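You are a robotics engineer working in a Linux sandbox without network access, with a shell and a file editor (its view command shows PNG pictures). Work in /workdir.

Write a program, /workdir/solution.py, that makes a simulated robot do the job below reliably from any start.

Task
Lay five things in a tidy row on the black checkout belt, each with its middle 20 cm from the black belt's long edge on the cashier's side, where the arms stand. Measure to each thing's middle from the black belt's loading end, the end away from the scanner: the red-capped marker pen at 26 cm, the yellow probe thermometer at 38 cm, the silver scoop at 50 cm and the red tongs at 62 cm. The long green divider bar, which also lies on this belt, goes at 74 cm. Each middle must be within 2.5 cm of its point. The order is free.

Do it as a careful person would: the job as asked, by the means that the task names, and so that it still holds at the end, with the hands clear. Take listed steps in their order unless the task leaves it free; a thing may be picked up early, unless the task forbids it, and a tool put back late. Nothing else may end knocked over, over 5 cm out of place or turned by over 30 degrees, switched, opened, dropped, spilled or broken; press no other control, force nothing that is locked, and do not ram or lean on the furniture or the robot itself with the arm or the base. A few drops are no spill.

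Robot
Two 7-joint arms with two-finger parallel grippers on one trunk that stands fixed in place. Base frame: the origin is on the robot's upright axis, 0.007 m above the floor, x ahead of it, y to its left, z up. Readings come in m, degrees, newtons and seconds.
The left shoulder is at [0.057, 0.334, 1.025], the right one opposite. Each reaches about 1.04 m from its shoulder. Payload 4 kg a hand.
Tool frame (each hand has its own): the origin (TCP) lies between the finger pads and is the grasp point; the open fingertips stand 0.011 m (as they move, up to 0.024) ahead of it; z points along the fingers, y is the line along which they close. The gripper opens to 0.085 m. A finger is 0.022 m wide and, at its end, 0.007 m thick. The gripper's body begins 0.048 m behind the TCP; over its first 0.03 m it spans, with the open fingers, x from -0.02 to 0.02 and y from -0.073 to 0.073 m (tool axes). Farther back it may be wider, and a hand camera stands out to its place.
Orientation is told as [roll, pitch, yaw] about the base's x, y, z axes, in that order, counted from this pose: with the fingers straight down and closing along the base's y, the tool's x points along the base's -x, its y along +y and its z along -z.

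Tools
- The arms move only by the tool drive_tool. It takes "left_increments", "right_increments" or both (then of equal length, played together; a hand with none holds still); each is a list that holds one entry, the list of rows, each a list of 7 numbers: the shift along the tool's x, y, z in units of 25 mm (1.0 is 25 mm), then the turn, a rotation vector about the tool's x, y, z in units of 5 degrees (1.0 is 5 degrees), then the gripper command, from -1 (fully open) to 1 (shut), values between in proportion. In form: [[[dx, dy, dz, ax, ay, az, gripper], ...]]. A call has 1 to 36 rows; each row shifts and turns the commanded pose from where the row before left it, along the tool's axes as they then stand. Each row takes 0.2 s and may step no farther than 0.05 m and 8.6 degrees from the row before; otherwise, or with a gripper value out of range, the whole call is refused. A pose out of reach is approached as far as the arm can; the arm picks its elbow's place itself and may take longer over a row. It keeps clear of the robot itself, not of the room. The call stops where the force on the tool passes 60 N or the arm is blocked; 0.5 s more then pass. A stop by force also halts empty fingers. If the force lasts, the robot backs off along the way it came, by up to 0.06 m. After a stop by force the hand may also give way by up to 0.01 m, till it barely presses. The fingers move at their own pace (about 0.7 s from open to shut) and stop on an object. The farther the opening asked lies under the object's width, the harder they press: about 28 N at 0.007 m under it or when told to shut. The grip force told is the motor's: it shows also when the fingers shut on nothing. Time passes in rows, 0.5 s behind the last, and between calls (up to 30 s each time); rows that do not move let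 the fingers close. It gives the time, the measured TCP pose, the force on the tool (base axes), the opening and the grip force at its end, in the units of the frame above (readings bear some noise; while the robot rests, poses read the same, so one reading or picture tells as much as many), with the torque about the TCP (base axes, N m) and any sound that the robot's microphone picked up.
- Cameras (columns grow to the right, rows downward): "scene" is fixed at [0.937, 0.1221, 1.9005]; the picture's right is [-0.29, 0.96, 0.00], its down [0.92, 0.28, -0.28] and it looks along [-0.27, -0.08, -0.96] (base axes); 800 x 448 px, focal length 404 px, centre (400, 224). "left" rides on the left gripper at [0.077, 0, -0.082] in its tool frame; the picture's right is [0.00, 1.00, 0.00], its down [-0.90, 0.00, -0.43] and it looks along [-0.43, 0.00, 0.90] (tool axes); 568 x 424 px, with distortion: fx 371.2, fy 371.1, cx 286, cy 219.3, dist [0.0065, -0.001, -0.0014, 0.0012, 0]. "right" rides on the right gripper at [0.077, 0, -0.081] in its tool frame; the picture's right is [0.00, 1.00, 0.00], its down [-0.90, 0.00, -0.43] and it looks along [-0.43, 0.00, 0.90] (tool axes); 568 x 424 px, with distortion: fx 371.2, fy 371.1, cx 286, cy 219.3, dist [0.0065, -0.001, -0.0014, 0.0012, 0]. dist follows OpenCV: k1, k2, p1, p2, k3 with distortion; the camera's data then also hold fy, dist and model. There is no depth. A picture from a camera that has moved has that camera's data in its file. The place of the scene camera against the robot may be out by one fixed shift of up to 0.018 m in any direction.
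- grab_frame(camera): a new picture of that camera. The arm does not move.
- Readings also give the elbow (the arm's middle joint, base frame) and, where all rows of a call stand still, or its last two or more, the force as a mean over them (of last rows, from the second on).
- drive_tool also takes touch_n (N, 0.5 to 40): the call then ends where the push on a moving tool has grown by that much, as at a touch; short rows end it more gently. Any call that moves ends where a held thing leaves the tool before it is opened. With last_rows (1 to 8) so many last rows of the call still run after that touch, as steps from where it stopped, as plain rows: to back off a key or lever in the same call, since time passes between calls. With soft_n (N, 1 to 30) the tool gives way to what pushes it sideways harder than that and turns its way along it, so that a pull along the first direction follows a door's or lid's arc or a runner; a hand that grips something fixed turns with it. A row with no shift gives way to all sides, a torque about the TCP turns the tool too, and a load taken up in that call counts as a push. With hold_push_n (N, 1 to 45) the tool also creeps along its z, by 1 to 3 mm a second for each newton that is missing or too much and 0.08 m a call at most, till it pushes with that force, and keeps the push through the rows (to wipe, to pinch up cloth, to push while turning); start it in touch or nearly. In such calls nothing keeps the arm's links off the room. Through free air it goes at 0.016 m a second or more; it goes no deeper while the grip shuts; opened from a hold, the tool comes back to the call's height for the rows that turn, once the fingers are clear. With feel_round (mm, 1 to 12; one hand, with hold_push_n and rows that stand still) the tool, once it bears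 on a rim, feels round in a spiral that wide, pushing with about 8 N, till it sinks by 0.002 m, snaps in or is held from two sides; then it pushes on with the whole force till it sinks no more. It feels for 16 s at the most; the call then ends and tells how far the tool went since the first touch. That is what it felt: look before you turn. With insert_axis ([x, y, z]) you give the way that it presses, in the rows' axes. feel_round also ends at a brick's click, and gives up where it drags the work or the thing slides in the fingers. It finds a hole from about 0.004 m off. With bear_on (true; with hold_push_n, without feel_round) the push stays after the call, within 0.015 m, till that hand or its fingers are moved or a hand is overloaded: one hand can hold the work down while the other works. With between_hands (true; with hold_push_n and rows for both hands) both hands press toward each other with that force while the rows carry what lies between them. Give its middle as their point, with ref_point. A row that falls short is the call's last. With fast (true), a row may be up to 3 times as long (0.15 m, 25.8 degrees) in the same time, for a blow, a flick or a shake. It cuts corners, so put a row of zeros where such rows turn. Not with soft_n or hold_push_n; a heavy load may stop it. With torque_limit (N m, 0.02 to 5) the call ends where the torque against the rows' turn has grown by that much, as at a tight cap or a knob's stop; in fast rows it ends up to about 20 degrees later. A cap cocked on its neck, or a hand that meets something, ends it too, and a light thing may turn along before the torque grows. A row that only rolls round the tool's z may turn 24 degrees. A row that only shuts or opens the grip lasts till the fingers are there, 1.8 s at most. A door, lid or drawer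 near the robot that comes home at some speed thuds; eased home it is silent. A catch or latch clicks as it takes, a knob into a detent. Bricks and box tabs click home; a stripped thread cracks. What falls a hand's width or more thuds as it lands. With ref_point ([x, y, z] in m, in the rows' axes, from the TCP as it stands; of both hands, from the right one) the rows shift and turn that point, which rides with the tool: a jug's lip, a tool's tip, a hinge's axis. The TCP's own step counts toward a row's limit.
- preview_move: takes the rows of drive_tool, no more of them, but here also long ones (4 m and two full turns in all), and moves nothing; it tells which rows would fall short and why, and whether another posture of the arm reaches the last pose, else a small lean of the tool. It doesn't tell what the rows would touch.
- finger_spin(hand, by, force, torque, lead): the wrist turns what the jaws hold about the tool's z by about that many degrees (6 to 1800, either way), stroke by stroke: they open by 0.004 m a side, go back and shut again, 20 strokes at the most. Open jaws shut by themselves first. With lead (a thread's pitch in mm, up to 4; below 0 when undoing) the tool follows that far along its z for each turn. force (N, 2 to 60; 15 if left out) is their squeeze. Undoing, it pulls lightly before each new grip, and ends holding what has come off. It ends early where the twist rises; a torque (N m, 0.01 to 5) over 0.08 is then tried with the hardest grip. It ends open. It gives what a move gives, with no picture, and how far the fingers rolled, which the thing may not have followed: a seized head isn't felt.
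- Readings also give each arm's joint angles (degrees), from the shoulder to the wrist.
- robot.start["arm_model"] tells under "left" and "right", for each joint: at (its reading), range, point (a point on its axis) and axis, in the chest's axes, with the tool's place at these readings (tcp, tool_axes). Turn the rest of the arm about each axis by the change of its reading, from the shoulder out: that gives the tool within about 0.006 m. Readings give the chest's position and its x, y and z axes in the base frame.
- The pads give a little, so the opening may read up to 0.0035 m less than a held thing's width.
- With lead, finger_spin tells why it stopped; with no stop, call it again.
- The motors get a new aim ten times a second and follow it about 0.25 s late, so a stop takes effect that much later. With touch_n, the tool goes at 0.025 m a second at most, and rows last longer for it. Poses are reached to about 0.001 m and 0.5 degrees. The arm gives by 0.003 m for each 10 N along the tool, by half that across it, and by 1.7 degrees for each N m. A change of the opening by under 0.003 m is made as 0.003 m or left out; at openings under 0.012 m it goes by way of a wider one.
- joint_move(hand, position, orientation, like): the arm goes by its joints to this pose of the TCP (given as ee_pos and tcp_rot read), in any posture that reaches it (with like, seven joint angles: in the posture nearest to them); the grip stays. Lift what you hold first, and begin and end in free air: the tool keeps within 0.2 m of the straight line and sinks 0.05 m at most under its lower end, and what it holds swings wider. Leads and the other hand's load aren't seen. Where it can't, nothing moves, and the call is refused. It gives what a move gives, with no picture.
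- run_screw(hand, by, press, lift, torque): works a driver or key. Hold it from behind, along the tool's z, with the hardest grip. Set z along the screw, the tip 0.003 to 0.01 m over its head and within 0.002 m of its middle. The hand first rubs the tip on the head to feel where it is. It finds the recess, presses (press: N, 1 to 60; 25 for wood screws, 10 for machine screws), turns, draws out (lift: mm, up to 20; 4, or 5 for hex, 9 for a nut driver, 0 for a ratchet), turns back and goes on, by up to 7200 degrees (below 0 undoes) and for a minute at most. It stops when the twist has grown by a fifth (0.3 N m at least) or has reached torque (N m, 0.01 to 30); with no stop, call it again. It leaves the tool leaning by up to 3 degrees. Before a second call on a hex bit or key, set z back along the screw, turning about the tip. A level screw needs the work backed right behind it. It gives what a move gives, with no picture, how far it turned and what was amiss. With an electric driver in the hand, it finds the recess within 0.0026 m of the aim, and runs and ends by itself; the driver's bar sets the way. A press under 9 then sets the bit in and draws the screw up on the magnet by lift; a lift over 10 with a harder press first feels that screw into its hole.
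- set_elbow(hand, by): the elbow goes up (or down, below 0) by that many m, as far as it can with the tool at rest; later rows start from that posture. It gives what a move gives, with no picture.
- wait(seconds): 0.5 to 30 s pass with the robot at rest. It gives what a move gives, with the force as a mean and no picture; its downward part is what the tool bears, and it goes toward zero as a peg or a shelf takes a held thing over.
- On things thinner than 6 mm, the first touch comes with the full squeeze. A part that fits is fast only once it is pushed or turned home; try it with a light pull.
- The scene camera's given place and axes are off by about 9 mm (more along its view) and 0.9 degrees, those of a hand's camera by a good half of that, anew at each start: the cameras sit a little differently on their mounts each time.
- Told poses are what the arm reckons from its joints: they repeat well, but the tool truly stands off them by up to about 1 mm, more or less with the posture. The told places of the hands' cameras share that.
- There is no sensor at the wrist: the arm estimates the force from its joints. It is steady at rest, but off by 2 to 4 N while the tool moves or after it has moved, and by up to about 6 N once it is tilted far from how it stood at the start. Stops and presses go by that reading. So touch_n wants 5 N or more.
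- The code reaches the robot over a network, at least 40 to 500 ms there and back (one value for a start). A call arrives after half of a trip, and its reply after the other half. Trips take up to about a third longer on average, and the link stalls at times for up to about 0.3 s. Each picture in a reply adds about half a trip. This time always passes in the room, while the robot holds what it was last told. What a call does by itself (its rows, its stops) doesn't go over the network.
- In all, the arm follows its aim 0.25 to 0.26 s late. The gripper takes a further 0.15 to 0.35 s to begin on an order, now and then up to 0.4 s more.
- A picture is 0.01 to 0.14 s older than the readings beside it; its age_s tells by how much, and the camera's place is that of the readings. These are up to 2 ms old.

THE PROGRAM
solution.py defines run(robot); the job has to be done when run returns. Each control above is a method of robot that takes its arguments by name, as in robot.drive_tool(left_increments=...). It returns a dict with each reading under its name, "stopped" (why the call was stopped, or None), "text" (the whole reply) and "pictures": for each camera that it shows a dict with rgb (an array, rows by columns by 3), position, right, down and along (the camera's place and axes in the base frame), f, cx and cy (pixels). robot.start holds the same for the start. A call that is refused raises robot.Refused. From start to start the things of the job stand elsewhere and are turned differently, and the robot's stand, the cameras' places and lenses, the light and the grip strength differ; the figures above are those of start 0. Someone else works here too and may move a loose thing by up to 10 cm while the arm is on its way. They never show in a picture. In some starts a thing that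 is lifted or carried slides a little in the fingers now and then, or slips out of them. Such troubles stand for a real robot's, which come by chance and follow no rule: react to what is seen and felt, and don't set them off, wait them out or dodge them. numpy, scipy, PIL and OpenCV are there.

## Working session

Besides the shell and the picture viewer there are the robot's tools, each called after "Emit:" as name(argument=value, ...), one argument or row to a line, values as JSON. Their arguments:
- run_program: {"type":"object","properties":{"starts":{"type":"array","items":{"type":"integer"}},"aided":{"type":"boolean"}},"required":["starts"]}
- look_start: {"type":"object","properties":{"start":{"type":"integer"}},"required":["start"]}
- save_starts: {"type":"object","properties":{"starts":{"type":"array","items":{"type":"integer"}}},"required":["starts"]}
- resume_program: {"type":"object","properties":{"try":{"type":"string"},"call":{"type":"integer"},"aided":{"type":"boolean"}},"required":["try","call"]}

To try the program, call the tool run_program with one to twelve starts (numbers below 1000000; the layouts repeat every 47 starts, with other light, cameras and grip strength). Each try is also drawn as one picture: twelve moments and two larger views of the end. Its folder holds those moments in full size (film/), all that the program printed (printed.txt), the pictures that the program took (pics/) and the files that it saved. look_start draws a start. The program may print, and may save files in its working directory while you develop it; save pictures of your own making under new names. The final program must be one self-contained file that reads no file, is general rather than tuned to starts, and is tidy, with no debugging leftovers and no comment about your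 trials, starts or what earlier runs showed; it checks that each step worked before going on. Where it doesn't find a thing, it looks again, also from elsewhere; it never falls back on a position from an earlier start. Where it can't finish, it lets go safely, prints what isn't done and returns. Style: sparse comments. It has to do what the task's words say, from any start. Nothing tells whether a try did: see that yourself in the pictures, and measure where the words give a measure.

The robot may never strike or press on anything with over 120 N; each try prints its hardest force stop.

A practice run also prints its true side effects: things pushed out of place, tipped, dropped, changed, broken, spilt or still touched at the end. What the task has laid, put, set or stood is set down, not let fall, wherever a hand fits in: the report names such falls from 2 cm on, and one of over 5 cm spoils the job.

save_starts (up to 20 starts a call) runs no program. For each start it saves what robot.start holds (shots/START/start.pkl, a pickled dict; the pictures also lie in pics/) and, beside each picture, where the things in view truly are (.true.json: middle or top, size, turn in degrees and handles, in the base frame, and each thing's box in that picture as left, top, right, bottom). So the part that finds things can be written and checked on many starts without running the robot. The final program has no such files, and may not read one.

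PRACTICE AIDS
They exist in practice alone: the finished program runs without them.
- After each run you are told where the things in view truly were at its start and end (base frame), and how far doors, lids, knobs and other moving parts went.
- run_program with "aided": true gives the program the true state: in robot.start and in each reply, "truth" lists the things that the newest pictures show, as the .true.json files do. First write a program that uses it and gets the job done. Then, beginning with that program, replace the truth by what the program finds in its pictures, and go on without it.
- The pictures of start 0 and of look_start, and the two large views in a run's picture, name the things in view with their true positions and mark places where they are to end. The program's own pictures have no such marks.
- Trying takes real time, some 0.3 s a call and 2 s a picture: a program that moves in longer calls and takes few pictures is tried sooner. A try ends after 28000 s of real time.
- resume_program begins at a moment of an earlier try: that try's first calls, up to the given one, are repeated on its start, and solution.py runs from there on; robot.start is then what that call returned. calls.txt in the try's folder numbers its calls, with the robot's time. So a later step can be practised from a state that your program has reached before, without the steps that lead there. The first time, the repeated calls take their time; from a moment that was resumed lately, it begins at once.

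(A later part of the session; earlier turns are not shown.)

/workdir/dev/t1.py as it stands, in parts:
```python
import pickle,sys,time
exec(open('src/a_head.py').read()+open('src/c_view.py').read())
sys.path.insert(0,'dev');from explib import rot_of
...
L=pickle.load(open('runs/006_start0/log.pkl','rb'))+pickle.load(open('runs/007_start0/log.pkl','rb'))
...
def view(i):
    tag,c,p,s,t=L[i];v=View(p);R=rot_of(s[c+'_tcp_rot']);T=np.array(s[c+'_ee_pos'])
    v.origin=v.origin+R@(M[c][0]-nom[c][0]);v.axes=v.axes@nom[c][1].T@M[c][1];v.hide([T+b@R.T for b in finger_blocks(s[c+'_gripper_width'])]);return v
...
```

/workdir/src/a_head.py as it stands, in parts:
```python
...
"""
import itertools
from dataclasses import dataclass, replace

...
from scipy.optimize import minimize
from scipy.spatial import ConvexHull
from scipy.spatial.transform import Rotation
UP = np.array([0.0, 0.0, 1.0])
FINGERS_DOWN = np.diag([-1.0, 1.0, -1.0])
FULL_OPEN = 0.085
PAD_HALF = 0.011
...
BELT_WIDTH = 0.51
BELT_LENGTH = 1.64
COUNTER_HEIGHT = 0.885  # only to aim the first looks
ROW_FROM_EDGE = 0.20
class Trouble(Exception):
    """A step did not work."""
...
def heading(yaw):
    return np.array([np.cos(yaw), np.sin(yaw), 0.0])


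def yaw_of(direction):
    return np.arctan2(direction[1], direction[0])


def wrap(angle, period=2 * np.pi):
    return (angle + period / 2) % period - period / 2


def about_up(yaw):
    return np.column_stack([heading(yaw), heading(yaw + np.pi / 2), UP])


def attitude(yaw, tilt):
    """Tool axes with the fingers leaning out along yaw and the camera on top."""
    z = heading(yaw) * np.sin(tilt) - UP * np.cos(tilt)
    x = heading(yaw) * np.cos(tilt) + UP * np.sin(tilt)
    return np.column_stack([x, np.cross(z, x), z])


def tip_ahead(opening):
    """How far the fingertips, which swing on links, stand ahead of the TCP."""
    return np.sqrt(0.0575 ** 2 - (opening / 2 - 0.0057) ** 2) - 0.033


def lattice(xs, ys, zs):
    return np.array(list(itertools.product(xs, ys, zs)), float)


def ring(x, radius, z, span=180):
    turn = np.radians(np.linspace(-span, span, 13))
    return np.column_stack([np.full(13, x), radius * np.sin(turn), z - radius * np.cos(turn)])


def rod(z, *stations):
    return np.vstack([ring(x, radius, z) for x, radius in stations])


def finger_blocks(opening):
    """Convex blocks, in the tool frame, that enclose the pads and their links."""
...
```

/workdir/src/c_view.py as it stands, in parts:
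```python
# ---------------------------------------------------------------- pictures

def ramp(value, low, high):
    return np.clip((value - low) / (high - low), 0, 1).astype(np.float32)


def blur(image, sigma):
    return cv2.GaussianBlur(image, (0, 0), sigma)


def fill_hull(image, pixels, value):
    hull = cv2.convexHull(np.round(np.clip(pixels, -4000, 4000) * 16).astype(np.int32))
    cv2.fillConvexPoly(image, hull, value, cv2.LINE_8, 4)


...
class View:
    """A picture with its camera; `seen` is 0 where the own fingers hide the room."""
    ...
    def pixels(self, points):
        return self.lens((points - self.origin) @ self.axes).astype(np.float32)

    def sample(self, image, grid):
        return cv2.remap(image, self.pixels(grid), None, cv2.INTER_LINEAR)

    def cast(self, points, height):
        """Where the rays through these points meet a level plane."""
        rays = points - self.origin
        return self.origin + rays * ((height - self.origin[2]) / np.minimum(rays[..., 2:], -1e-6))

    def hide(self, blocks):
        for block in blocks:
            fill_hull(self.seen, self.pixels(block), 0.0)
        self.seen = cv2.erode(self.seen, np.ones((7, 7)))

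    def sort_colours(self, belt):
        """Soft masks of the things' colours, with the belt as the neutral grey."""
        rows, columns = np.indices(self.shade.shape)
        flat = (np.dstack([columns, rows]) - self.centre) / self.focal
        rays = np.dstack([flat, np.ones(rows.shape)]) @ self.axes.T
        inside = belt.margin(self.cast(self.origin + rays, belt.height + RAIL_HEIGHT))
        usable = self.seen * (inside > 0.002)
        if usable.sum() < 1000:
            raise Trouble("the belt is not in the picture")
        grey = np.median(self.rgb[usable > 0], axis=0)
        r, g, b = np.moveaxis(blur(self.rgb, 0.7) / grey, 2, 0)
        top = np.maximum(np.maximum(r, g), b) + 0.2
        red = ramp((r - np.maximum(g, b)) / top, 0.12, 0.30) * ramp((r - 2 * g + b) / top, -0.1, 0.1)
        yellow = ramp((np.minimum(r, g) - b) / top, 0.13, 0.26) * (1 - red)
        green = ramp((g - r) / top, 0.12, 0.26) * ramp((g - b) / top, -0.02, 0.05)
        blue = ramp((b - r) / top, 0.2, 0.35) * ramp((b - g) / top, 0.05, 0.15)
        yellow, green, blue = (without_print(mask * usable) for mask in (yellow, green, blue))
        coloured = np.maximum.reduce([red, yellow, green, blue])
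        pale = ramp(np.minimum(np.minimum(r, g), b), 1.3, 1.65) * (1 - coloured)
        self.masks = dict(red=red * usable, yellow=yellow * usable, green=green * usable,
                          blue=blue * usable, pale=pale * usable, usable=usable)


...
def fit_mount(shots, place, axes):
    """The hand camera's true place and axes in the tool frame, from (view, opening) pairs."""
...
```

View /workdir/dev/o.png

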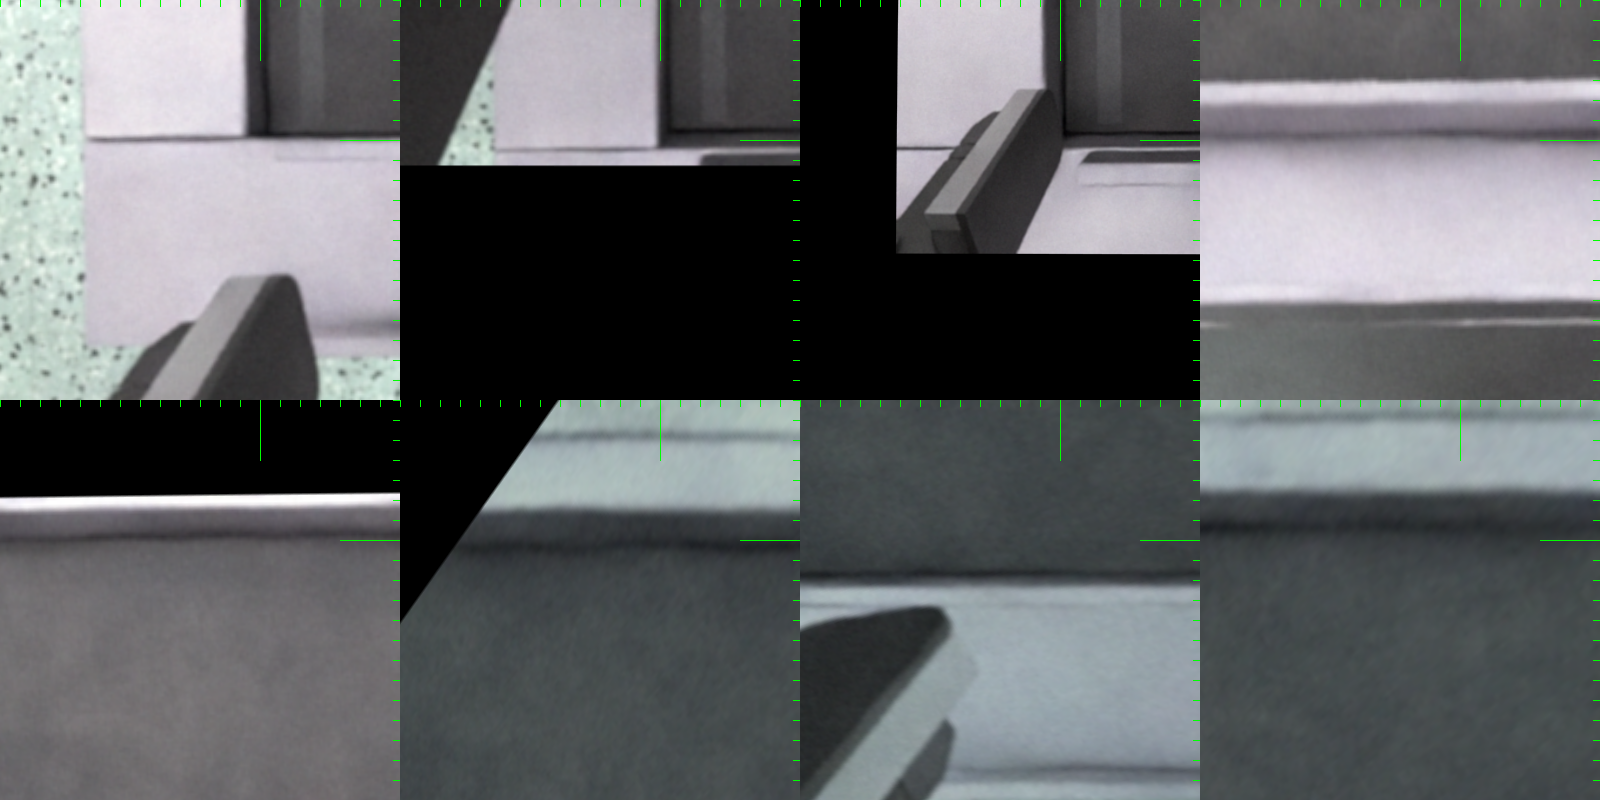

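```bash
cd /workdir; sed -i 's/^BELT_LENGTH = 1.64$/BELT_LENGTH = 1.64\nRAIL_HEIGHT = 0.021\nGUARD_HEIGHT = 0.038/' src/a_head.py
cat > src/b_things.py <<'E'
# ---------------------------------------------------------------- the things

@dataclass(frozen=True)
class Hold:
    """A place to grip, `at` this far from the middle along the thing."""
    at: float
    width: float
    squeezed: float
    tip_height: float
    cost: float


class Kind:
    """A thing's convex, coloured parts: x along it from its middle, z up from the belt."""

    def __init__(self, name, station, parts, holds, middle=0.0):
        self.name, self.station, self.parts, self.holds = name, station, parts, holds
        self.middle = np.array([0.0, middle, 0.0])
        self.colours = sorted({colour for colour, _ in parts})
        corners = np.vstack([points for _, points in parts])
        self.length, self.height = np.ptp(corners[:, 0]), corners[:, 2].max()
        self.skin = np.vstack([self.top_of(points) for _, points in parts])

    @staticmethod
    def top_of(points):
        low, high = points.min(axis=0), points.max(axis=0)
        grid = lattice(*(np.linspace(low[i], high[i], int((high[i] - low[i]) / gap) + 2)
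                         for i, gap in enumerate((0.006, 0.004))), [high[2]])
        sides = ConvexHull(points[:, :2]).equations
        return grid[(grid[:, :2] @ sides[:, :2].T + sides[:, 2]).max(axis=1) < 0.001]


def tongs_piece(side, *stations):
    return np.vstack([lattice([x], side * (0.0192 - 0.1125 * x) + np.array([-half, half]),
                              [0.015 - rise, 0.015 + rise]) for x, half, rise in stations])


KINDS = [
    Kind("marker pen", 0.26,
         [("red", rod(0.009, (0.021, 0.009), (0.0675, 0.0085))),
          ("pale", rod(0.009, (-0.059, 0.008), (0.019, 0.008))),
          ("red", rod(0.009, (-0.0675, 0.008), (-0.059, 0.008)))],
         [Hold(at, 0.017, 0.017, 0.002, 25 * abs(at)) for at in (0.0, -0.015, -0.03, -0.045)]
         + [Hold(0.038, 0.021, 0.019, 0.002, 1.5)]),
    Kind("probe thermometer", 0.38,
         [("yellow", lattice([-0.105, 0.010], [-0.0185, 0.0185], [0.002, 0.020])),
          ("pale", rod(0.010, (0.012, 0.002), (0.105, 0.002)))],
         [Hold(at, 0.038, 0.038, 0.003, 25 * abs(at + 0.04)) for at in (-0.04, -0.025, -0.01, -0.055)]),
    Kind("scoop", 0.50,
         [("pale", np.vstack([ring(x, 0.0375, 0.0375, span) for x, span in
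                              ((0.023, 92), (-0.045, 90), (-0.085, 58), (-0.102, 34), (-0.1095, 14))])),
          ("pale", rod(0.025, (0.023, 0.007), (0.095, 0.0105), (0.105, 0.008), (0.1095, 0.003)))],
         [Hold(at, 0.075, 0.075, tip, 20 * abs(at + 0.01) + extra) for at in (-0.01, 0.005, -0.025, -0.04)
          for tip, extra in ((0.014, 0.0), (0.023, 0.5))] + [Hold(0.05, 0.02, 0.019, 0.010, 4.0)]),
    Kind("tongs", 0.62,
         [("red", rod(0.015, (0.113, 0.006), (0.121, 0.009), (0.1345, 0.005)))]
         + [(colour, tongs_piece(side, *stations)) for side in (1, -1) for colour, stations in (
             ("red", [(0.098, 0.003, 0.008), (-0.035, 0.003, 0.008)]),
             ("pale", [(-0.037, 0.0022, 0.006), (-0.078, 0.0022, 0.006)]),
             ("red", [(-0.080, 0.0025, 0.007), (-0.108, 0.003, 0.015), (-0.1345, 0.002, 0.005)]))],
         [Hold(at, 0.048 - 0.225 * at, 0.013, 0.003, 20 * abs(at - 0.01))
          for at in (0.01, 0.03, -0.01, 0.05, -0.03)], middle=-0.0075),
    Kind("divider bar", 0.74,
         [("green", lattice([-0.18, 0.18], [-0.0165, 0.0165], [0.002, 0.034]))],
         [Hold(at, 0.034, 0.034, tip, 40 * abs(at) + extra) for at in (0.0, -0.02, 0.02, -0.04, 0.04)
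          for tip, extra in ((0.005, 0.0), (0.014, 0.6))]),
]


@dataclass(frozen=True)
class Lie:
    """How a thing lies: the point of the belt under its middle, and its turn."""
    point: np.ndarray
    yaw: float

    def place(self, local):
        return self.point + local @ about_up(self.yaw).T


@dataclass(frozen=True)
class Belt:
    """`corner` lies on the near edge; `outward` is the yaw across, away from the robot."""
    corner: np.ndarray
    outward: float
    run: int = 1  # 1 where the belt runs to the robot's left, -1 to its right
    row: float = ROW_FROM_EDGE

    @property
    def height(self):
        return self.corner[2]

    @property
    def axes(self):
        return np.array([self.run * heading(self.outward + np.pi / 2), heading(self.outward), UP])

    def point(self, along, across, up=0.0):
        return self.corner + np.stack(np.broadcast_arrays(along, across, up), axis=-1) @ self.axes

    def measure(self, points):
        return (points - self.corner) @ self.axes.T

    def margin(self, points):
        along, across, _ = np.moveaxis(self.measure(points), -1, 0)
        return np.minimum.reduce([along, BELT_LENGTH - along, across, BELT_WIDTH - across])


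E
cat > src/d_match.py <<'E'
# ---------------------------------------------------------------- finding the things

@dataclass(frozen=True)
class Match:
    lie: Lie
    score: float
    visible: float


def match(view, kind, guess, turns, window, cell):
    """Slides and turns the thing's silhouette, as this camera sees it, over the colour masks."""
    level = guess.point[2] + kind.height / 2
    frame = about_up(guess.yaw)
    shapes = [[(colour, (view.cast(Lie(guess.point, guess.yaw + turn).place(points), level)
                         - guess.point) @ frame[:, :2] / cell) for colour, points in kind.parts]
              for turn in turns]
    rim = max(2, round(0.006 / cell))
    span = np.abs(np.vstack([outline for shape in shapes for _, outline in shape])).max(axis=0)
    half, slide = np.ceil(span).astype(int) + rim + 2, round(window / cell)
    xs, ys = np.meshgrid(*(np.arange(-n - slide, n + slide + 1) * cell for n in half))
    grid = guess.place(np.dstack([xs, ys, np.full(xs.shape, kind.height / 2)]))
    usable = view.sample(view.masks["usable"], grid)
    footprint = 0.4 * cell * view.focal[0] / (view.origin[2] - level)
    masks = {colour: blur(view.sample(blur(view.masks[colour], footprint), grid), 1.2) * usable
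             for colour in kind.colours}
    moves = np.arange(-slide, slide + 1) * cell
    distance = np.hypot(*np.meshgrid(moves, moves))

    def overlap(image, pattern):
        return np.maximum(cv2.matchTemplate(image, pattern, cv2.TM_CCORR), 0)

    best, best_rank = None, -np.inf
    for turn, shape in zip(turns, shapes):
        agreement = weights = in_view = area = 0
        for colour, mask in masks.items():
            fine = np.zeros((2 * half[::-1] + 1) * 3, np.float32)
            for part_colour, outline in shape:
                if part_colour == colour:
                    fill_hull(fine, (outline + half) * 3 + 1, 1.0)
            pattern = cv2.resize(fine, tuple(2 * half + 1), interpolation=cv2.INTER_AREA)
            around = cv2.dilate(np.ceil(pattern), np.ones((2 * rim + 1, 2 * rim + 1)))
            pattern = blur(pattern, 1.2)
            expected = overlap(usable, pattern ** 2)
            likeness = 2 * overlap(mask, pattern) / (expected + overlap(mask ** 2, around) + 1)
            agreement = agreement + np.sqrt(expected) * likeness
            weights = weights + np.sqrt(expected)
            in_view, area = in_view + expected, area + (pattern ** 2).sum()
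        score, visible = agreement / (weights + 1e-3), in_view / area
        rank = score * ramp(visible, 0.0, 0.25) - 0.004 * distance / window - 0.002 * abs(wrap(turn))
        row, column = np.unravel_index(rank.argmax(), rank.shape)
        if rank[row, column] > best_rank:
            lie = Lie(guess.place(np.array([moves[column], moves[row], 0])), wrap(guess.yaw + turn))
            best, best_rank = Match(lie, score[row, column], visible[row, column]), rank[row, column]
    return best


def refine(view, kind, guess):
    for _ in range(4):
        found = match(view, kind, guess, np.radians([-5, -2.5, 0, 2.5, 5]), 0.02, 0.002)
        settled = np.linalg.norm(found.lie.point - guess.point) < 0.015 and \
            abs(wrap(found.lie.yaw - guess.yaw)) < np.radians(4)
        guess = found.lie
        if settled:
            break
    return match(view, kind, guess, np.radians(np.arange(-2, 2.1, 0.5)), 0.004, 0.0008)


def search(view, kind, belt):
    """The best match anywhere in the picture, or None."""
    if any(view.masks[colour].sum() < 20 for colour in kind.colours if colour != "pale"):
        return None
    middle = view.cast(view.origin + view.axes[:, 2], belt.height)
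    window = min(0.9 * np.linalg.norm(middle - view.origin), 0.9)
    rough = match(view, kind, Lie(middle, belt.outward), np.radians(np.arange(0, 360, 6)), window, 0.005)
    return refine(view, kind, rough.lie) if rough.score > 0.35 else None


E
cat > dev/t2.py <<'E'
import sys;sys.path.insert(0,'dev')
from t1 import *
exec(open('src/b_things.py').read()+open('src/d_match.py').read())
belt=Belt(O,a)
N={'marker pen':0,'probe thermometer':1,'flour scoop':2,'tongs':3,'divider bar':4}
def truth(T):
    o={}
    for t in T:
        if t['name'] in N:
            y=np.radians(t['yaw']+(180 if t['name']=='tongs' else 0));p=np.array([*t['centre'][:2],t['foot_top_z'][0]])
            if t['name']=='tongs': p+=.015*heading(y+np.pi/2)
            o[KINDS[N[t['name']]]]=Lie(p,y)
    return o
tiles=[]
for i in (2,3,8,9,15,17,18,21,25,27,28,30):
    v=view(i);v.sort_colours(belt);T=truth(L[i][4]);im=v.rgb[...,::-1].astype('u1').copy();im[v.masks['usable']==0]//=2
    for k in KINDS:
        t=time.time();s=search(v,k,belt);t=time.time()-t
        def f(m): return 'none' if m is None else '%.2f vis %.2f'%(m.score,m.visible)+(' err %s %.1f'%((((m.lie.point-T[k].point)@about_up(T[k].yaw))[:2]*1000).round(1),np.degrees(wrap(m.lie.yaw-T[k].yaw))) if k in T else ' ABSENT')
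        r=refine(v,k,Lie(np.array([*T[k].point[:2],.878]),T[k].yaw)) if k in T else None
        if s or (r and r.visible>.1): print(i,k.name,'| search',f(s),'| refine',f(r),'%.1fs'%t)
        if r and r.score>.5:
            for c,P in k.parts: cv2.polylines(im,[cv2.convexHull((v.pixels(r.lie.place(P))*16).astype('i4'))],True,(255,255,0),1,cv2.LINE_AA,4)
    tiles.append(im)
cv2.imwrite('dev/o.png',np.vstack([np.hstack([tiles[j] for j in r]) for r in((0,1,4),(6,7,9))]))
E
python3 dev/t2.py
```

```text
2 marker pen | search 0.96 vis 1.00 err [3.8 2.6] -1.3 | refine 0.96 vis 1.00 err [4. 2.] -1.5 0.2s
2 probe thermometer | search 0.97 vis 1.00 err [2.1 2.3] -0.8 | refine 0.97 vis 1.00 err [2. 2.] -0.5 0.2s
2 scoop | search 0.99 vis 0.98 err [2.7 2.8] 0.2 | refine 0.99 vis 0.99 err [4. 2.] 0.5 0.1s
2 tongs | search 0.80 vis 0.25 err [91.5 16.7] -160.3 | refine 0.82 vis 0.30 err [8.1 4.8] -4.5 0.4s
3 marker pen | search 0.90 vis 0.25 err [-204.8  331.3] 18.2 | refine 0.00 vis 0.00 err [0. 0.] 0.0 0.2s
3 tongs | search 0.92 vis 0.97 err [5.1 0.7] -0.3 | refine 0.92 vis 0.97 err [5.2 0.8] 0.0 0.3s
3 divider bar | search 0.99 vis 0.61 err [144.2   0.4] -0.3 | refine 0.95 vis 1.00 err [2. 2.] -0.5 0.1s
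8 marker pen | search 0.97 vis 1.00 err [2.5 0.7] -1.3 | refine 0.97 vis 1.00 err [2.8 0.8] -1.0 0.1s
8 probe thermometer | search none | refine 0.23 vis 0.25 err [45.2  1.8] -2.0 0.0s
8 scoop | search 0.52 vis 0.25 err [ -40.5 -170.9] 1.2 | refine 0.21 vis 0.25 err [  9.3 -17.1] -9.0 0.1s
8 tongs | search 0.38 vis 0.51 err [  -6.8 -396.4] 9.7 | refine 0.00 vis 0.00 err [0. 0.] 0.0 0.3s
9 marker pen | search 0.98 vis 0.70 err [1.8 0.5] -1.3 | refine 0.98 vis 0.71 err [2.  0.8] -1.5 0.1s
9 scoop | search 0.38 vis 0.25 err [  11.5 -150.4] 153.2 | refine 0.00 vis 0.00 err [0. 0.] 0.0 0.2s
9 tongs | search 0.50 vis 0.25 err [  -6.4 -402.7] 11.7 | refine 0.00 vis 0.00 err [0. 0.] 0.0 0.4s
15 marker pen | search 0.59 vis 0.57 err [ 60.  384.1] -7.3 | refine 0.00 vis 0.00 err [0. 0.] 0.0 0.1s
15 probe thermometer | search 0.98 vis 0.97 err [0.3 0. ] -0.8 | refine 0.98 vis 0.97 err [0. 0.] -1.0 0.2s
15 scoop | search 0.97 vis 0.88 err [-1.3 -0.7] -2.8 | refine 0.97 vis 0.88 err [-2. -0.] -2.0 0.1s
17 marker pen | search 0.97 vis 1.00 err [1.  1.4] -1.3 | refine 0.97 vis 1.00 err [1.2 2. ] -1.0 0.1s
17 probe thermometer | search 0.97 vis 0.99 err [-1.1  0.3] 0.2 | refine 0.97 vis 0.99 err [0. 0.] 0.0 0.2s
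17 scoop | search 0.40 vis 0.32 err [-146.5 -322.2] -5.8 | refine 0.00 vis 0.00 err [0. 0.] 0.0 0.1s
17 tongs | search 0.47 vis 0.25 err [  96.1 -590. ] 153.7 | refine 0.00 vis 0.00 err [0. 0.] 0.0 0.3s
18 marker pen | search 0.70 vis 0.52 err [ 19.1 321.7] -90.3 | refine 0.00 vis 0.00 err [0. 0.] 0.0 0.2s
18 scoop | search 0.99 vis 0.62 err [1.2 4.2] -2.3 | refine 0.99 vis 0.63 err [2. 4.] -2.0 0.1s
18 tongs | search 0.37 vis 0.20 err [27.6 -9.8] 1.7 | refine 0.36 vis 0.20 err [27.9 -9.7] 1.5 0.3s
21 probe thermometer | search 1.00 vis 0.65 err [-99.3   4.1] 178.7 | refine 0.98 vis 0.73 err [-2.8  2. ] -0.5 0.2s
21 scoop | search 0.97 vis 1.00 err [-1.5  2.7] -0.8 | refine 0.97 vis 1.00 err [0. 2.] -0.5 0.1s
25 marker pen | search 0.65 vis 0.25 err [216.  543.9] 175.2 | refine 0.00 vis 0.00 err [0. 0.] 0.0 0.1s
25 tongs | search 0.92 vis 0.92 err [ 6.6 -1.1] -0.3 | refine 0.92 vis 0.92 err [ 6.  -0.8] -0.5 0.3s
25 divider bar | search 0.99 vis 0.46 err [88.7 -1.8] -0.3 | refine 0.99 vis 0.50 err [-0. -2.] -1.0 0.3s
27 marker pen | search 0.75 vis 0.29 err [-73.  198.9] -83.8 | refine 0.00 vis 0.00 err [0. 0.] 0.0 0.1s
27 scoop | search 0.93 vis 0.61 err [-70.9 -22.4] -166.3 | refine 0.95 vis 0.84 err [-0.  -0.8] 0.0 0.2s
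27 tongs | search 0.92 vis 0.91 err [ 5.4 -0.8] 0.2 | refine 0.92 vis 0.90 err [ 4.8 -0.8] 0.0 0.3s
28 divider bar | search 1.00 vis 0.63 err [-73.8   0.7] -0.3 | refine 1.00 vis 0.63 err [0. 0.] -0.5 0.3s
30 marker pen | search 0.80 vis 0.27 err [-154.2  435. ] -7.3 | refine 0.00 vis 0.00 err [0. 0.] 0.0 0.1s
30 tongs | search 0.92 vis 0.80 err [3.7 0.5] 0.7 | refine 0.92 vis 0.80 err [3.2 0.8] 0.5 0.3s
30 divider bar | search 1.00 vis 0.69 err [-49.4   0.6] -0.3 | refine 1.00 vis 0.70 err [0. 0.] 0.0 0.1s
```

View /workdir/dev/o.png

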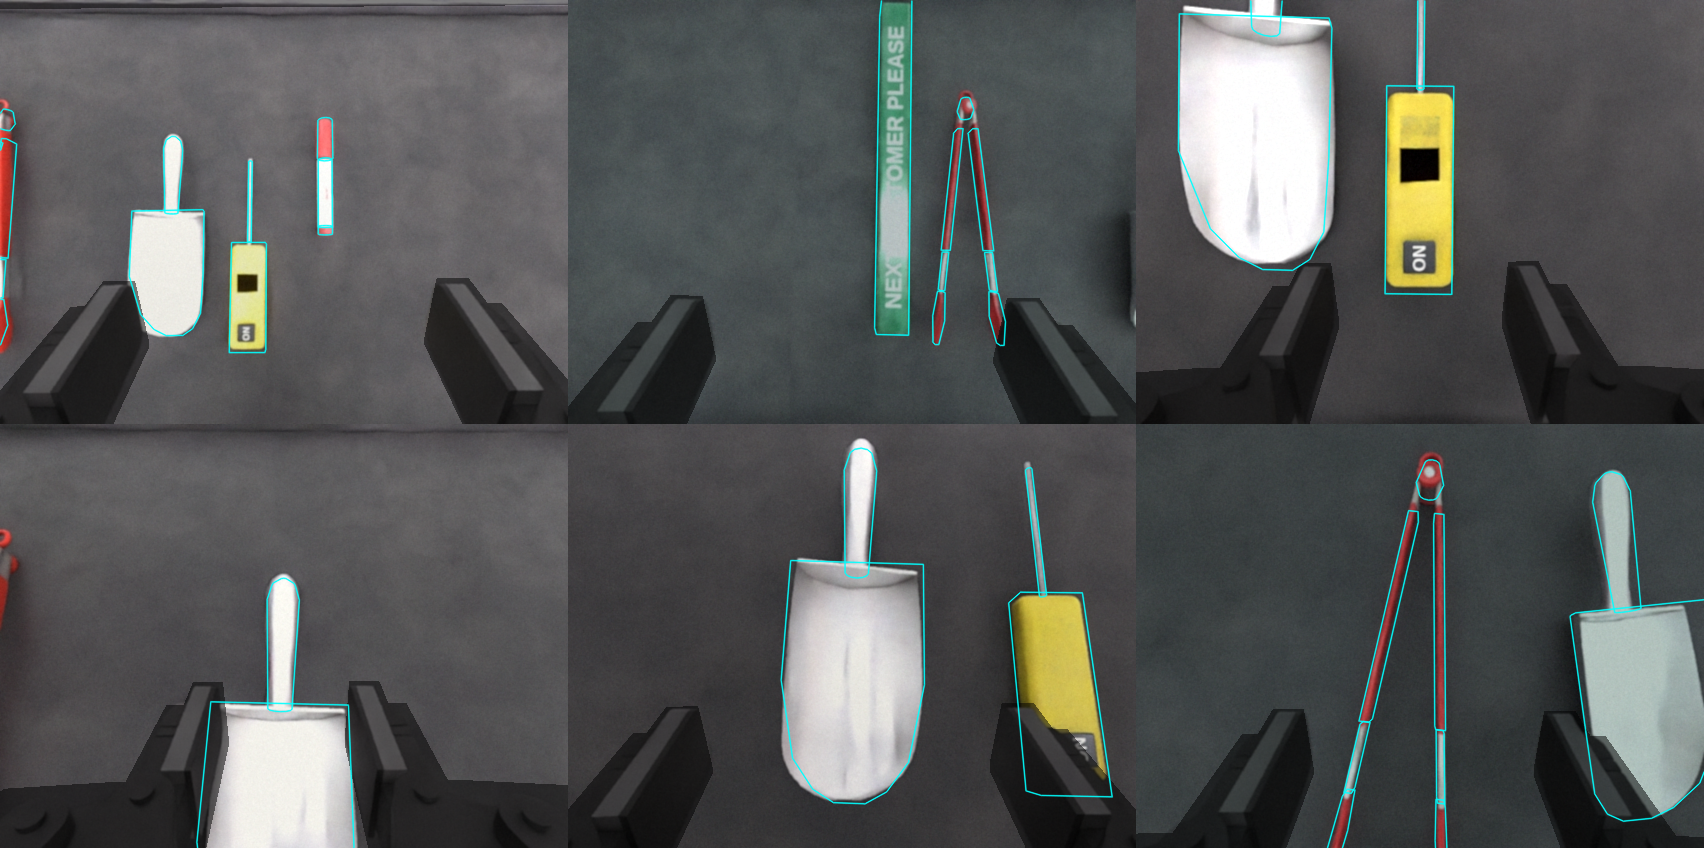

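```bash
cd /workdir; python3 - <<'E'
import re
def sub(f,a,b):
    s=open(f).read();assert s.count(a)==1,(f,a,s.count(a));open(f,'w').write(s.replace(a,b))
sub('src/d_match.py',"rank = score * ramp(visible, 0.0, 0.25) - 0.004","rank = score * visible ** 0.15 - 0.004")
sub('src/b_things.py',"""[("pale", np.vstack([ring(x, 0.0375, 0.0375, span) for x, span in
                              ((0.023, 92), (-0.045, 90), (-0.085, 58), (-0.102, 34), (-0.1095, 14))])),""","""[("pale", np.vstack([ring(x, radius, 0.0375, span) for x, radius, span in (
             (0.021, 0.0345, 94), (-0.045, 0.0372, 88), (-0.085, 0.0375, 66), (-0.102, 0.0375, 38),
             (-0.1095, 0.0375, 14))])),""")
sub('src/b_things.py',"0.0192 - 0.1125 * x","0.0197 - 0.1125 * x")
sub('src/b_things.py',"(0.098, 0.003, 0.008), (-0.035, 0.003, 0.008)","(0.100, 0.003, 0.008), (-0.032, 0.003, 0.008)")
sub('src/b_things.py',"(-0.037, 0.0022, 0.006), (-0.078, 0.0022, 0.006)","(-0.034, 0.0022, 0.006), (-0.076, 0.0022, 0.006)")
sub('src/b_things.py',"(-0.080, 0.0025, 0.007)","(-0.078, 0.0025, 0.007)")
E
cat > dev/ed.py <<'E'
def sub(f,a,b):
    f='/workdir/src/'+f
    s=open(f).read();assert s.count(a)==1,(f,a,s.count(a));open(f,'w').write(s.replace(a,b))
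E
cat > src/e_belt.py <<'E'
# ---------------------------------------------------------------- finding the belt

def rough_belt(views):
    """The belt's course: a dark band of its width between two bright rails."""
    cell, size = 0.005, 1.6
    xs, ys = np.meshgrid(*[np.arange(-size, size, cell)] * 2)
    grid = np.dstack([xs, ys, np.full(xs.shape, COUNTER_HEIGHT + RAIL_HEIGHT)])
    points, dark = [], []
    for view in views:
        seen = view.sample(view.seen, grid) > 0.99
        shade = (view.sample(blur(view.shade, 1.5), grid)[seen] * 45).astype(np.uint8)
        limit, _ = cv2.threshold(shade, 0, 255, cv2.THRESH_OTSU)
        points.append(grid[seen])
        dark.append(np.where(shade <= limit, 1.0, -1.0))
    points, dark = np.vstack(points), np.concatenate(dark)
    rail = 8
    band = np.concatenate([[-4] * rail, [1] * round(BELT_WIDTH / cell), [-4] * rail])
    best = (0, None)
    for yaw in np.radians(np.arange(-120, 120.1, 1.0)):
        index = np.round(points @ heading(yaw) / cell).astype(int)
        profile = np.bincount(index[index >= 0], dark[index >= 0], 2 * len(band))
        scores = np.correlate(profile, band)
        if scores.max() > best[0]:
            corner = heading(yaw) * (scores.argmax() + rail) * cell + UP * COUNTER_HEIGHT
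            best = (scores.max(), Belt(corner, yaw))
    return best[1] if best[0] * cell ** 2 > 0.15 else None


def rail_points(view, grid, rail_mm):
    """Per row of a millimetre grid that runs off the belt, where its bright rail begins.
    Also the number of rows in view."""
    shade, seen = view.sample(blur(view.shade, 0.8), grid), view.sample(view.seen, grid)

    def mean(image, first, last):
        smooth = uniform_filter1d(image, last - first + 1, axis=1, mode="constant")
        return np.roll(smooth, -(first + last) // 2, axis=1)

    on_belt = mean(shade, -24, -4)
    lasting = np.minimum(mean(shade, 2, rail_mm), mean(shade, rail_mm - 10, rail_mm)) - on_belt
    fit = (lasting > 0.3) & (mean(seen, -24, rail_mm) > 0.99)
    fit[:, :24] = fit[:, -rail_mm:] = False
    step = np.where(fit, mean(shade, 1, 3) - mean(shade, -3, -1) - (on_belt - np.median(on_belt[fit]))
                    if fit.any() else 0, -1)
    rows = np.flatnonzero(step.max(axis=1) > 0.15)
    return grid[rows, step.argmax(axis=1)[rows]]


def fit_line(points, normal_yaw, play):
    """The line through most of the points: its normal's yaw and the points on it."""
    best = np.zeros(len(points), bool)
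    for yaw in normal_yaw + np.radians(np.arange(-play, play + 0.01, 0.2)):
        offsets = points @ heading(yaw)
        near = np.abs(offsets[:, None] - offsets) < 0.005
        if len(points) and near.sum(axis=1).max() > best.sum():
            best = near[near.sum(axis=1).argmax()]
    if best.sum() < 20:
        return normal_yaw, points[:0]
    direction = np.linalg.svd(points[best] - points[best].mean(axis=0), full_matrices=False)[2][0]
    return normal_yaw + wrap(yaw_of(direction) + np.pi / 2 - normal_yaw, np.pi), points[best]


def near_edge_points(view, belt, reach):
    foot = belt.measure(view.origin)[0]
    across, along = np.meshgrid(np.arange(reach + 0.024, -reach - 0.034, -0.001),
                                np.arange(foot - 0.35, foot + 0.35, 0.004))
    points = rail_points(view, belt.point(along, across, RAIL_HEIGHT), 34)
    return fit_line(points, belt.outward, 5)[1]


def with_near_edge(belt, points):
    if len(points) < 40:
        raise Trouble("the belt's long edge was not found")
    middle = points.mean(axis=0)
    direction = np.linalg.svd(points - middle, full_matrices=False)[2][0]
    outward = belt.outward + wrap(yaw_of(direction) + np.pi / 2 - belt.outward, np.pi)
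    shift = (middle - belt.corner) @ heading(outward)
    return replace(belt, corner=belt.corner + shift * heading(outward), outward=outward)


def end_station(view, belt):
    """How far along the belt this picture shows it to begin, or None."""
    foot = belt.measure(view.origin)[0]
    along, across = np.meshgrid(np.arange(foot + 0.25, foot - 0.6, -0.001),
                                np.arange(0.02, BELT_WIDTH - 0.02, 0.004))
    points = rail_points(view, belt.point(along, across, RAIL_HEIGHT), 60)
    points = belt.measure(fit_line(points, belt.outward + np.pi / 2, 2)[1])
    if len(points) < 38:
        return None
    station = points[np.argsort(points[:, 1])[:60], 0].mean()
    strip = belt.point(station - 0.04, across[:, :1], RAIL_HEIGHT)
    return station if len(points) > 0.6 * view.sample(view.seen, strip).sum() else None


def speckle(view, belt, along, across):
    """The share of a patch that shows the floor's dark chips; steel and belt have none."""
    grid = belt.point(*np.meshgrid(np.arange(*along, 0.001), np.arange(*across, 0.001)), RAIL_HEIGHT)
    shade = view.sample(blur(view.shade, 0.7), grid)
    seen = cv2.erode(view.sample(view.seen, grid), np.ones((9, 9))) > 0.99
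    pits = np.minimum(*(cv2.morphologyEx(shade, cv2.MORPH_BLACKHAT, np.ones(size))
                        for size in ((1, 9), (9, 1))))
    return (pits[seen] > 0.1).sum() / max(seen.sum(), 500)


E
python3 - <<'E'
import sys;sys.path.insert(0,'/workdir/dev');from ed import sub
sub('e_belt.py','''bright rail begins.
    Also the number of rows in view."""''','bright rail begins."""')
sub('e_belt.py','''    step = np.where(fit, mean(shade, 1, 3) - mean(shade, -3, -1) - (on_belt - np.median(on_belt[fit]))
                    if fit.any() else 0, -1)
''','''    if not fit.any():
        return np.zeros((0, 3))
    step = fit * (mean(shade, 1, 3) - mean(shade, -3, -1) - (on_belt - np.percentile(on_belt[fit], 30)))
''')
E
cat > src/f_arm.py <<'E'
# ---------------------------------------------------------------- an arm

class Arm:
    POSTURE = [0.0, 15.0, 0.0, 75.0, 0.0, 65.0, 0.0]
    NEAREST, FARTHEST = 0.27, 0.728

    def __init__(self, robot, side):
        self.robot, self.side, self.reading = robot, side, robot.start
        model = robot.start["arm_model"][side]
        joints = np.array(model["point"])
        self.shoulder = robot.start["chest position"] + \
            np.array([*joints[0, :2], joints[1, 2]]) @ np.array(robot.start["chest axes"])
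        self.hand_length = np.linalg.norm(model["tcp"] - joints[5])
        self.aim, self.aim_axes, self.asked = self.point, self.axes, FULL_OPEN
        view = View(robot.start["pictures"][side])
        self.told_mount = ((view.origin - self.point) @ self.axes, self.axes.T @ view.axes)
        self.mount = self.told_mount
        self.shots = []
        self.parked = False

    def read(self, name):
        return self.reading[f"{self.side}_{name}"]

    @property
    def point(self):
        return np.array(self.read("ee_pos"), float)

    @property
    def axes(self):
        return Rotation.from_euler("xyz", self.read("tcp_rot"), degrees=True).as_matrix() @ FINGERS_DOWN

    @property
    def opening(self):
        return self.read("gripper_width")

    def stretch(self, point, axes):
        return np.linalg.norm(point - self.hand_length * axes[:, 2] - self.shoulder)

    def strain(self, point, axes):
        """0 for a comfortable pose, infinite for one out of reach."""
        stretch = self.stretch(point, axes)
        if not self.NEAREST < stretch < self.FARTHEST:
            return np.inf
        return (max(0, stretch - 0.68) / 0.03) ** 2 + (max(0, 0.40 - stretch) / 0.07) ** 2

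    def is_at(self, point, axes, within=0.006):
        turn = Rotation.from_matrix(self.axes.T @ axes).magnitude()
        return np.linalg.norm(self.point - point) < within and turn < np.radians(2.5)

    def drive(self, rows, **options):
        rows = [[*map(float, row[:6]), float(np.clip(1 - 2 * row[6] / FULL_OPEN, -1, 1))] for row in rows]
        for first in range(0, len(rows), 36):
            part = {f"{self.side}_increments": [rows[first:first + 36]]}
            self.reading = self.robot.drive_tool(**part, **options)
            if self.reading["stopped"]:
                break
        return self.reading["stopped"]

    def move(self, point, axes=None, opening=None, step=0.04, **options):
        """Goes in a straight line; tells whether the tool got there unhindered."""
        axes = self.aim_axes if axes is None else axes
        self.asked = self.asked if opening is None else opening
        self.parked = False
        shift, turn = point - self.aim, Rotation.from_matrix(self.aim_axes.T @ axes).as_rotvec()
        count = int(max(np.linalg.norm(shift) / step, np.linalg.norm(turn) / np.radians(7))) + 1
        shares = np.ones(count) if options else np.array([0.5] + [1] * (count - 1) + [0.4, 0.1, 0])
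        shares = shares / shares.sum()
        rows = [[*(shift * share) @ self.aim_axes @ Rotation.from_rotvec(turn * done).as_matrix() / 0.025,
                 *np.degrees(turn * share) / 5, self.asked]
                for share, done in zip(shares, np.cumsum(shares) - shares)]
        arrived = not self.drive(rows, **options) and self.is_at(point, axes)
        if arrived:
            self.aim = point + 0.25 * (self.point - point)
            error = Rotation.from_matrix(axes.T @ self.axes).as_rotvec()
            self.aim_axes = axes @ Rotation.from_rotvec(0.25 * error).as_matrix()
        else:
            self.aim, self.aim_axes = self.point, self.axes
        return arrived

    def swing(self, point, axes):
        """Goes through free air by the joints, into an elbow-up posture."""
        angles = Rotation.from_matrix(axes @ FINGERS_DOWN).as_euler("xyz", degrees=True)
        try:
            self.reading = self.robot.joint_move(hand=self.side, position=point.tolist(),
                                                 orientation=angles.tolist(), like=self.POSTURE)
        except self.robot.Refused:
            return False
        self.aim, self.aim_axes, self.parked = self.point, self.axes, False
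        return self.is_at(point, axes)

    def set_fingers(self, *openings):
        self.asked = openings[-1]
        if self.drive([[0] * 6 + [opening] for opening in (*openings, self.asked)]):
            self.aim, self.aim_axes = self.point, self.axes

    def rise(self, height):
        """Straight up, drawing in only where the reach demands it."""
        if self.point[2] > height - 0.005:
            return
        point = np.array([*self.aim[:2], height])
        while self.stretch(point, self.aim_axes) > self.FARTHEST:
            point = point + 0.003 * heading(yaw_of(self.shoulder - point))
        self.move(point, step=0.025)

    def view(self):
        view = View(self.robot.grab_frame(camera=self.side)["pictures"][self.side])
        if len(self.shots) < 3 and self.opening > 0.08:
            self.shots.append((view, self.opening))
            place, axes, contrast = fit_mount(self.shots, *self.told_mount)
            if contrast > 0.25:
                self.mount = (place, axes)
        view.origin = view.origin + self.axes @ (self.mount[0] - self.told_mount[0])
        view.axes = view.axes @ self.told_mount[1].T @ self.mount[1]
        view.hide([self.point + block @ self.axes.T for block in finger_blocks(self.opening)])
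        return view


E
cat > src/g_plan.py <<'E'
# ---------------------------------------------------------------- choosing a grip

CARRY_HEIGHT = 0.03
HOVER_HEIGHT = 0.052
TRAVEL_HEIGHT = 0.14


@functools.cache
def gripper_shadow(tilt, opening):
    """Bounding planes of all that the hand sweeps on its way straight down, about its TCP."""
    palm = lattice([-0.02, 0.02], [-0.04, 0.04], [-0.048, -0.078])
    wrist = rod(0.0, (-0.078, 0.038), (-0.30, 0.05))[:, ::-1]
    camera = lattice([0.03, 0.1], [-0.025, 0.025], [-0.07, -0.12])
    blocks = [block @ attitude(0, tilt).T for block in (*finger_blocks(opening), palm, wrist, camera)]
    return [np.unique(ConvexHull(np.vstack([block, block + 0.2 * UP])).equations.round(6), axis=0)
            for block in blocks]


@dataclass(frozen=True)
class Grip:
    arm: Arm
    hold: Hold
    tilt: float
    reverse: bool
    play: float = 0.0
    aside: float = 0.0

    @property
    def opening(self):
        return min(self.hold.width + 2 * self.play, FULL_OPEN)

    def pose(self, lie, lift=0.0):
        axes = attitude(lie.yaw + np.pi * self.reverse, self.tilt)
        tip = tip_ahead(self.hold.squeezed)
        height = self.hold.tip_height + PAD_HALF * np.sin(self.tilt) + 0.008 * np.cos(self.tilt)
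        contact = lie.place(np.array([self.hold.at, self.aside, height + lift]))
        return contact - (tip - 0.008) * axes[:, 2], axes

    def hover(self, lie):
        return self.pose(lie, max(HOVER_HEIGHT - self.hold.tip_height, CARRY_HEIGHT))

    def clearance(self, lie, points):
        local = (points - self.pose(lie)[0]) @ about_up(lie.yaw + np.pi * self.reverse)
        local = local[(np.abs(local[:, 1]) < 0.1) & (np.abs(local[:, 0] + 0.08) < 0.2)]
        return min((local @ planes[:, :3].T + planes[:, 3]).max(axis=1).min(initial=1.0)
                   for planes in gripper_shadow(self.tilt, self.opening))


def reachable_grips(arms, kind, source, target, outward):
    """(cost, grip) for each grip that reaches both places, cheapest first."""
    found = []
    for reverse in (False, True):
        if max(abs(wrap(lie.yaw + np.pi * reverse - outward)) for lie in (source, target)) > 1.9:
            continue
        for arm, hold, degrees in itertools.product(arms, kind.holds, range(0, 70, 5)):
            grip = Grip(arm, hold, np.radians(degrees), reverse)
            strain = arm.strain(*grip.hover(source))
            if strain < np.inf and (strain := strain + arm.strain(*grip.hover(target))) < np.inf:
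                found.append((strain + hold.cost + ((degrees - 25) / 22) ** 2, grip))
    return sorted(found, key=lambda entry: entry[0])


def best_grip(grips, kind, source, target, obstacles):
    """The (cost, grip) that also keeps the hand clear of everything at both places."""
    best = (np.inf, None)
    for base, plain in grips:
        if base >= best[0]:
            break
        for play, aside in ((0.010, 0), (0.006, 0), (0.006, 0.002), (0.006, -0.002), (0.0035, 0),
                            (0.0035, 0.001), (0.0035, -0.001)):
            grip = replace(plain, play=play, aside=aside)
            cost = base + 150 * (0.010 - play) + 300 * abs(aside)
            if cost >= best[0] or grip.clearance(source, source.place(kind.skin)) < 0.0015:
                continue
            room = min(grip.clearance(lie, obstacles) for lie in (source, target))
            cost += 6 * max(0, 1 - room / 0.007) ** 2
            if room > -0.003 and cost < best[0]:
                best = (cost, grip)
    return best


def height_in_way(kind, lies, obstacles, gap):
    """The top of the tallest obstacle within `gap` of the thing in any of these places."""
    outline = np.vstack([lie.place(kind.skin)[:, :2] for lie in lies])
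    distance, _ = KDTree(outline).query(obstacles[:, :2], distance_upper_bound=gap)
    return (obstacles[distance < gap, 2] - lies[0].point[2]).max(initial=0.0)


def between(first, last):
    count = int(np.linalg.norm(last.point - first.point) / 0.012 + abs(wrap(last.yaw - first.yaw)) / 0.08)
    return [Lie(first.point + share * (last.point - first.point),
                first.yaw + share * wrap(last.yaw - first.yaw)) for share in np.linspace(0, 1, count + 2)]


E
cat > src/h_job.py <<'E'
# ---------------------------------------------------------------- the job

GOOD_OFFSET, GOOD_TURN = 0.010, np.radians(8)
ALLOWED_OFFSET = 0.025
TRIES_EACH = 8


class Job:
    def __init__(self, robot):
        self.robot = robot
        self.arms = [Arm(robot, "right"), Arm(robot, "left")]
        self.belt = None
        self.lies = {}
        self.bystanders = np.zeros((0, 3))
        self.tries = dict.fromkeys(KINDS, 0)
        self.failed = []
        self.holding = None

    # ---- getting about

    def park(self, arm):
        if arm.parked:
            return
        arm.rise((self.belt.height if self.belt else COUNTER_HEIGHT) + TRAVEL_HEIGHT)
        point = arm.shoulder + [0.44, 0.1 * np.sign(arm.shoulder[1]), 0.2]
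        axes = attitude(0, np.radians(25))
        facing = arm.axes[:, 1] @ axes[:, 1] > -0.3
        arm.parked = (facing and arm.move(point, axes, FULL_OPEN)) or arm.swing(point, axes)

    def travel(self, arm, point, axes, opening=FULL_OPEN):
        """Takes the empty hand to a pose over the belt, above everything that lies on it."""
        for other in self.arms:
            if other is not arm:
                self.park(other)
        safe = self.belt.height + TRAVEL_HEIGHT
        if np.linalg.norm((point - arm.point)[:2]) > 0.1:
            arm.rise(safe)
        if arm.move(point, axes, opening):
            return
        arm.rise(safe + 0.05)
        above = point + UP * max(0, safe + 0.05 - point[2])
        while arm.stretch(above, axes) > arm.FARTHEST - 0.02:
            above = above + 0.01 * heading(yaw_of(arm.shoulder - above))
        if not (arm.swing(above, axes) and arm.move(point, axes, opening)):
            raise Trouble(f"the {arm.side} hand did not reach its pose")

    def viewpoints(self, target, distance, arms):
        """(arm, point, axes) from which the hand camera looks well down on the target."""
        options = []
        for arm, turn, degrees, scale in itertools.product(arms, range(-60, 61, 15), range(5, 75, 5),
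                                                           (1.0, 0.85, 1.2, 1.5)):
            axes = attitude(self.belt.outward + np.radians(turn), np.radians(degrees))
            sight = axes @ arm.mount[1] @ [0, -0.1, 0.995]
            point = target - scale * distance * sight - axes @ arm.mount[0]
            cost = 2 * arm.strain(point, axes) + (np.arccos(-sight[2]) / 0.3) ** 2 + (turn / 20) ** 2 \
                + 8 * abs(scale - 1) + 0.4 * arm.parked
            if cost < np.inf and point[2] > self.belt.height + TRAVEL_HEIGHT - 0.02:
                options.append((cost, arm, point, axes))
        return [option[1:] for option in sorted(options, key=lambda option: option[0])]

    def look(self, target, distance, arm=None):
        for viewer, point, axes in self.viewpoints(target, distance, [arm] if arm else self.arms)[:13:6]:
            with contextlib.suppress(Trouble):
                self.travel(viewer, point, axes)
                return viewer.view()
        raise Trouble("no hand camera gets a view of that part of the belt")

    # ---- the belt

    def find_belt(self):
        for arm in self.arms:
            self.park(arm)
        scene = View(self.robot.grab_frame(camera="scene")["pictures"]["scene"])
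        self.belt = rough_belt([scene]) or rough_belt([scene] + [arm.view() for arm in self.arms])
        if self.belt is None:
            raise Trouble("the belt was not found")
        views = [self.look(self.belt.point(self.belt.measure(arm.shoulder)[0], 0.03), 0.38, arm)
                 for arm in self.arms[::-1]]
        self.fit_edge(views, 0.08)

        # The cashier's side has the broad ledge, and seen from there the belt runs to the left.
        beside = [speckle(view, self.belt, self.belt.measure(view.origin)[0] + np.array([-0.25, 0.25]),
                          (-0.092, -0.064)) for view in views]
        from_cashier = np.mean(beside) < 0.015
        for run in (1, -1) if from_cashier else (-1, 1):
            self.belt = replace(self.belt, run=run)
            if corner := self.find_loading_end(min(views, key=lambda view: self.belt.measure(view.origin)[0])):
                break
        else:
            raise Trouble("the belt's loading end was not found")
        if run < 0 and not from_cashier:
            self.belt = replace(self.belt, row=BELT_WIDTH - ROW_FROM_EDGE)

        self.fit_edge(views + [corner], 0.03)
        survey = self.survey()
        self.feel_height(survey)
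        self.fit_edge(views + [corner], 0.03)
        self.fit_end(corner)
        for view in survey:
            self.take_in(view)

    def fit_edge(self, views, reach):
        points = np.vstack([near_edge_points(view, self.belt, reach) for view in views])
        self.belt = with_near_edge(self.belt, points)

    def fit_end(self, view):
        station = end_station(view, self.belt)
        if station is not None:
            self.belt = replace(self.belt, corner=self.belt.point(station, 0.0))
        return station is not None

    def find_loading_end(self, view):
        """Follows the belt back to its end. Gives a view of the corner if the floor,
        and not the scanner's plate, lies beyond."""
        along = self.belt.measure(view.origin)[0]
        with contextlib.suppress(Trouble):
            for _ in range(6):
                if self.fit_end(view):
                    for across, distance in ((0.08, 0.32), (0.14, 0.40)):
                        corner = self.look(self.belt.point(0.02, across), distance)
                        if self.fit_end(corner):
                            beyond = speckle(corner, self.belt, (-0.2, -0.11), (0.0, 0.3))
                            return corner if beyond > 0.015 else None
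                    along = self.belt.measure(view.origin)[0]
                along -= 0.18
                view = self.look(self.belt.point(along, 0.12), 0.42)
        return None

    def feel_height(self, survey):
        """Touches a bare spot of the belt with shut fingers."""
        spots = []
        for view, along, across, degrees in itertools.product(survey, np.arange(0.1, 1.2, 0.04),
                                                              (0.12, 0.18), (10, 25, 40)):
            spot, axes = self.belt.point(along, across), attitude(self.belt.outward, np.radians(degrees))
            patch = spot + lattice(*[np.linspace(-0.08, 0.08, 33)] * 2, [0])[None] @ self.belt.axes
            doubt = 1 - view.sample(view.masks["bare"], patch).mean()
            spots += [(300 * doubt + arm.strain(spot + 0.05 * UP, axes) + degrees / 30 + 0.5 * arm.parked,
                       arm, spot, axes) for arm in self.arms]
        _, arm, spot, axes = min(spots, key=lambda entry: entry[0])
        self.travel(arm, spot + TRAVEL_HEIGHT * UP, axes, 0.0)
        drop = -tip_ahead(0) * axes[2, 2] + PAD_HALF * axes[2, 0]
        heights = []
        for _ in range(4):
            if arm.move(spot - 0.03 * UP, step=0.004, touch_n=6) or not arm.reading["stopped"]:
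                break
            heights.append(arm.point[2] - drop)
            arm.move(arm.aim + 0.01 * UP)
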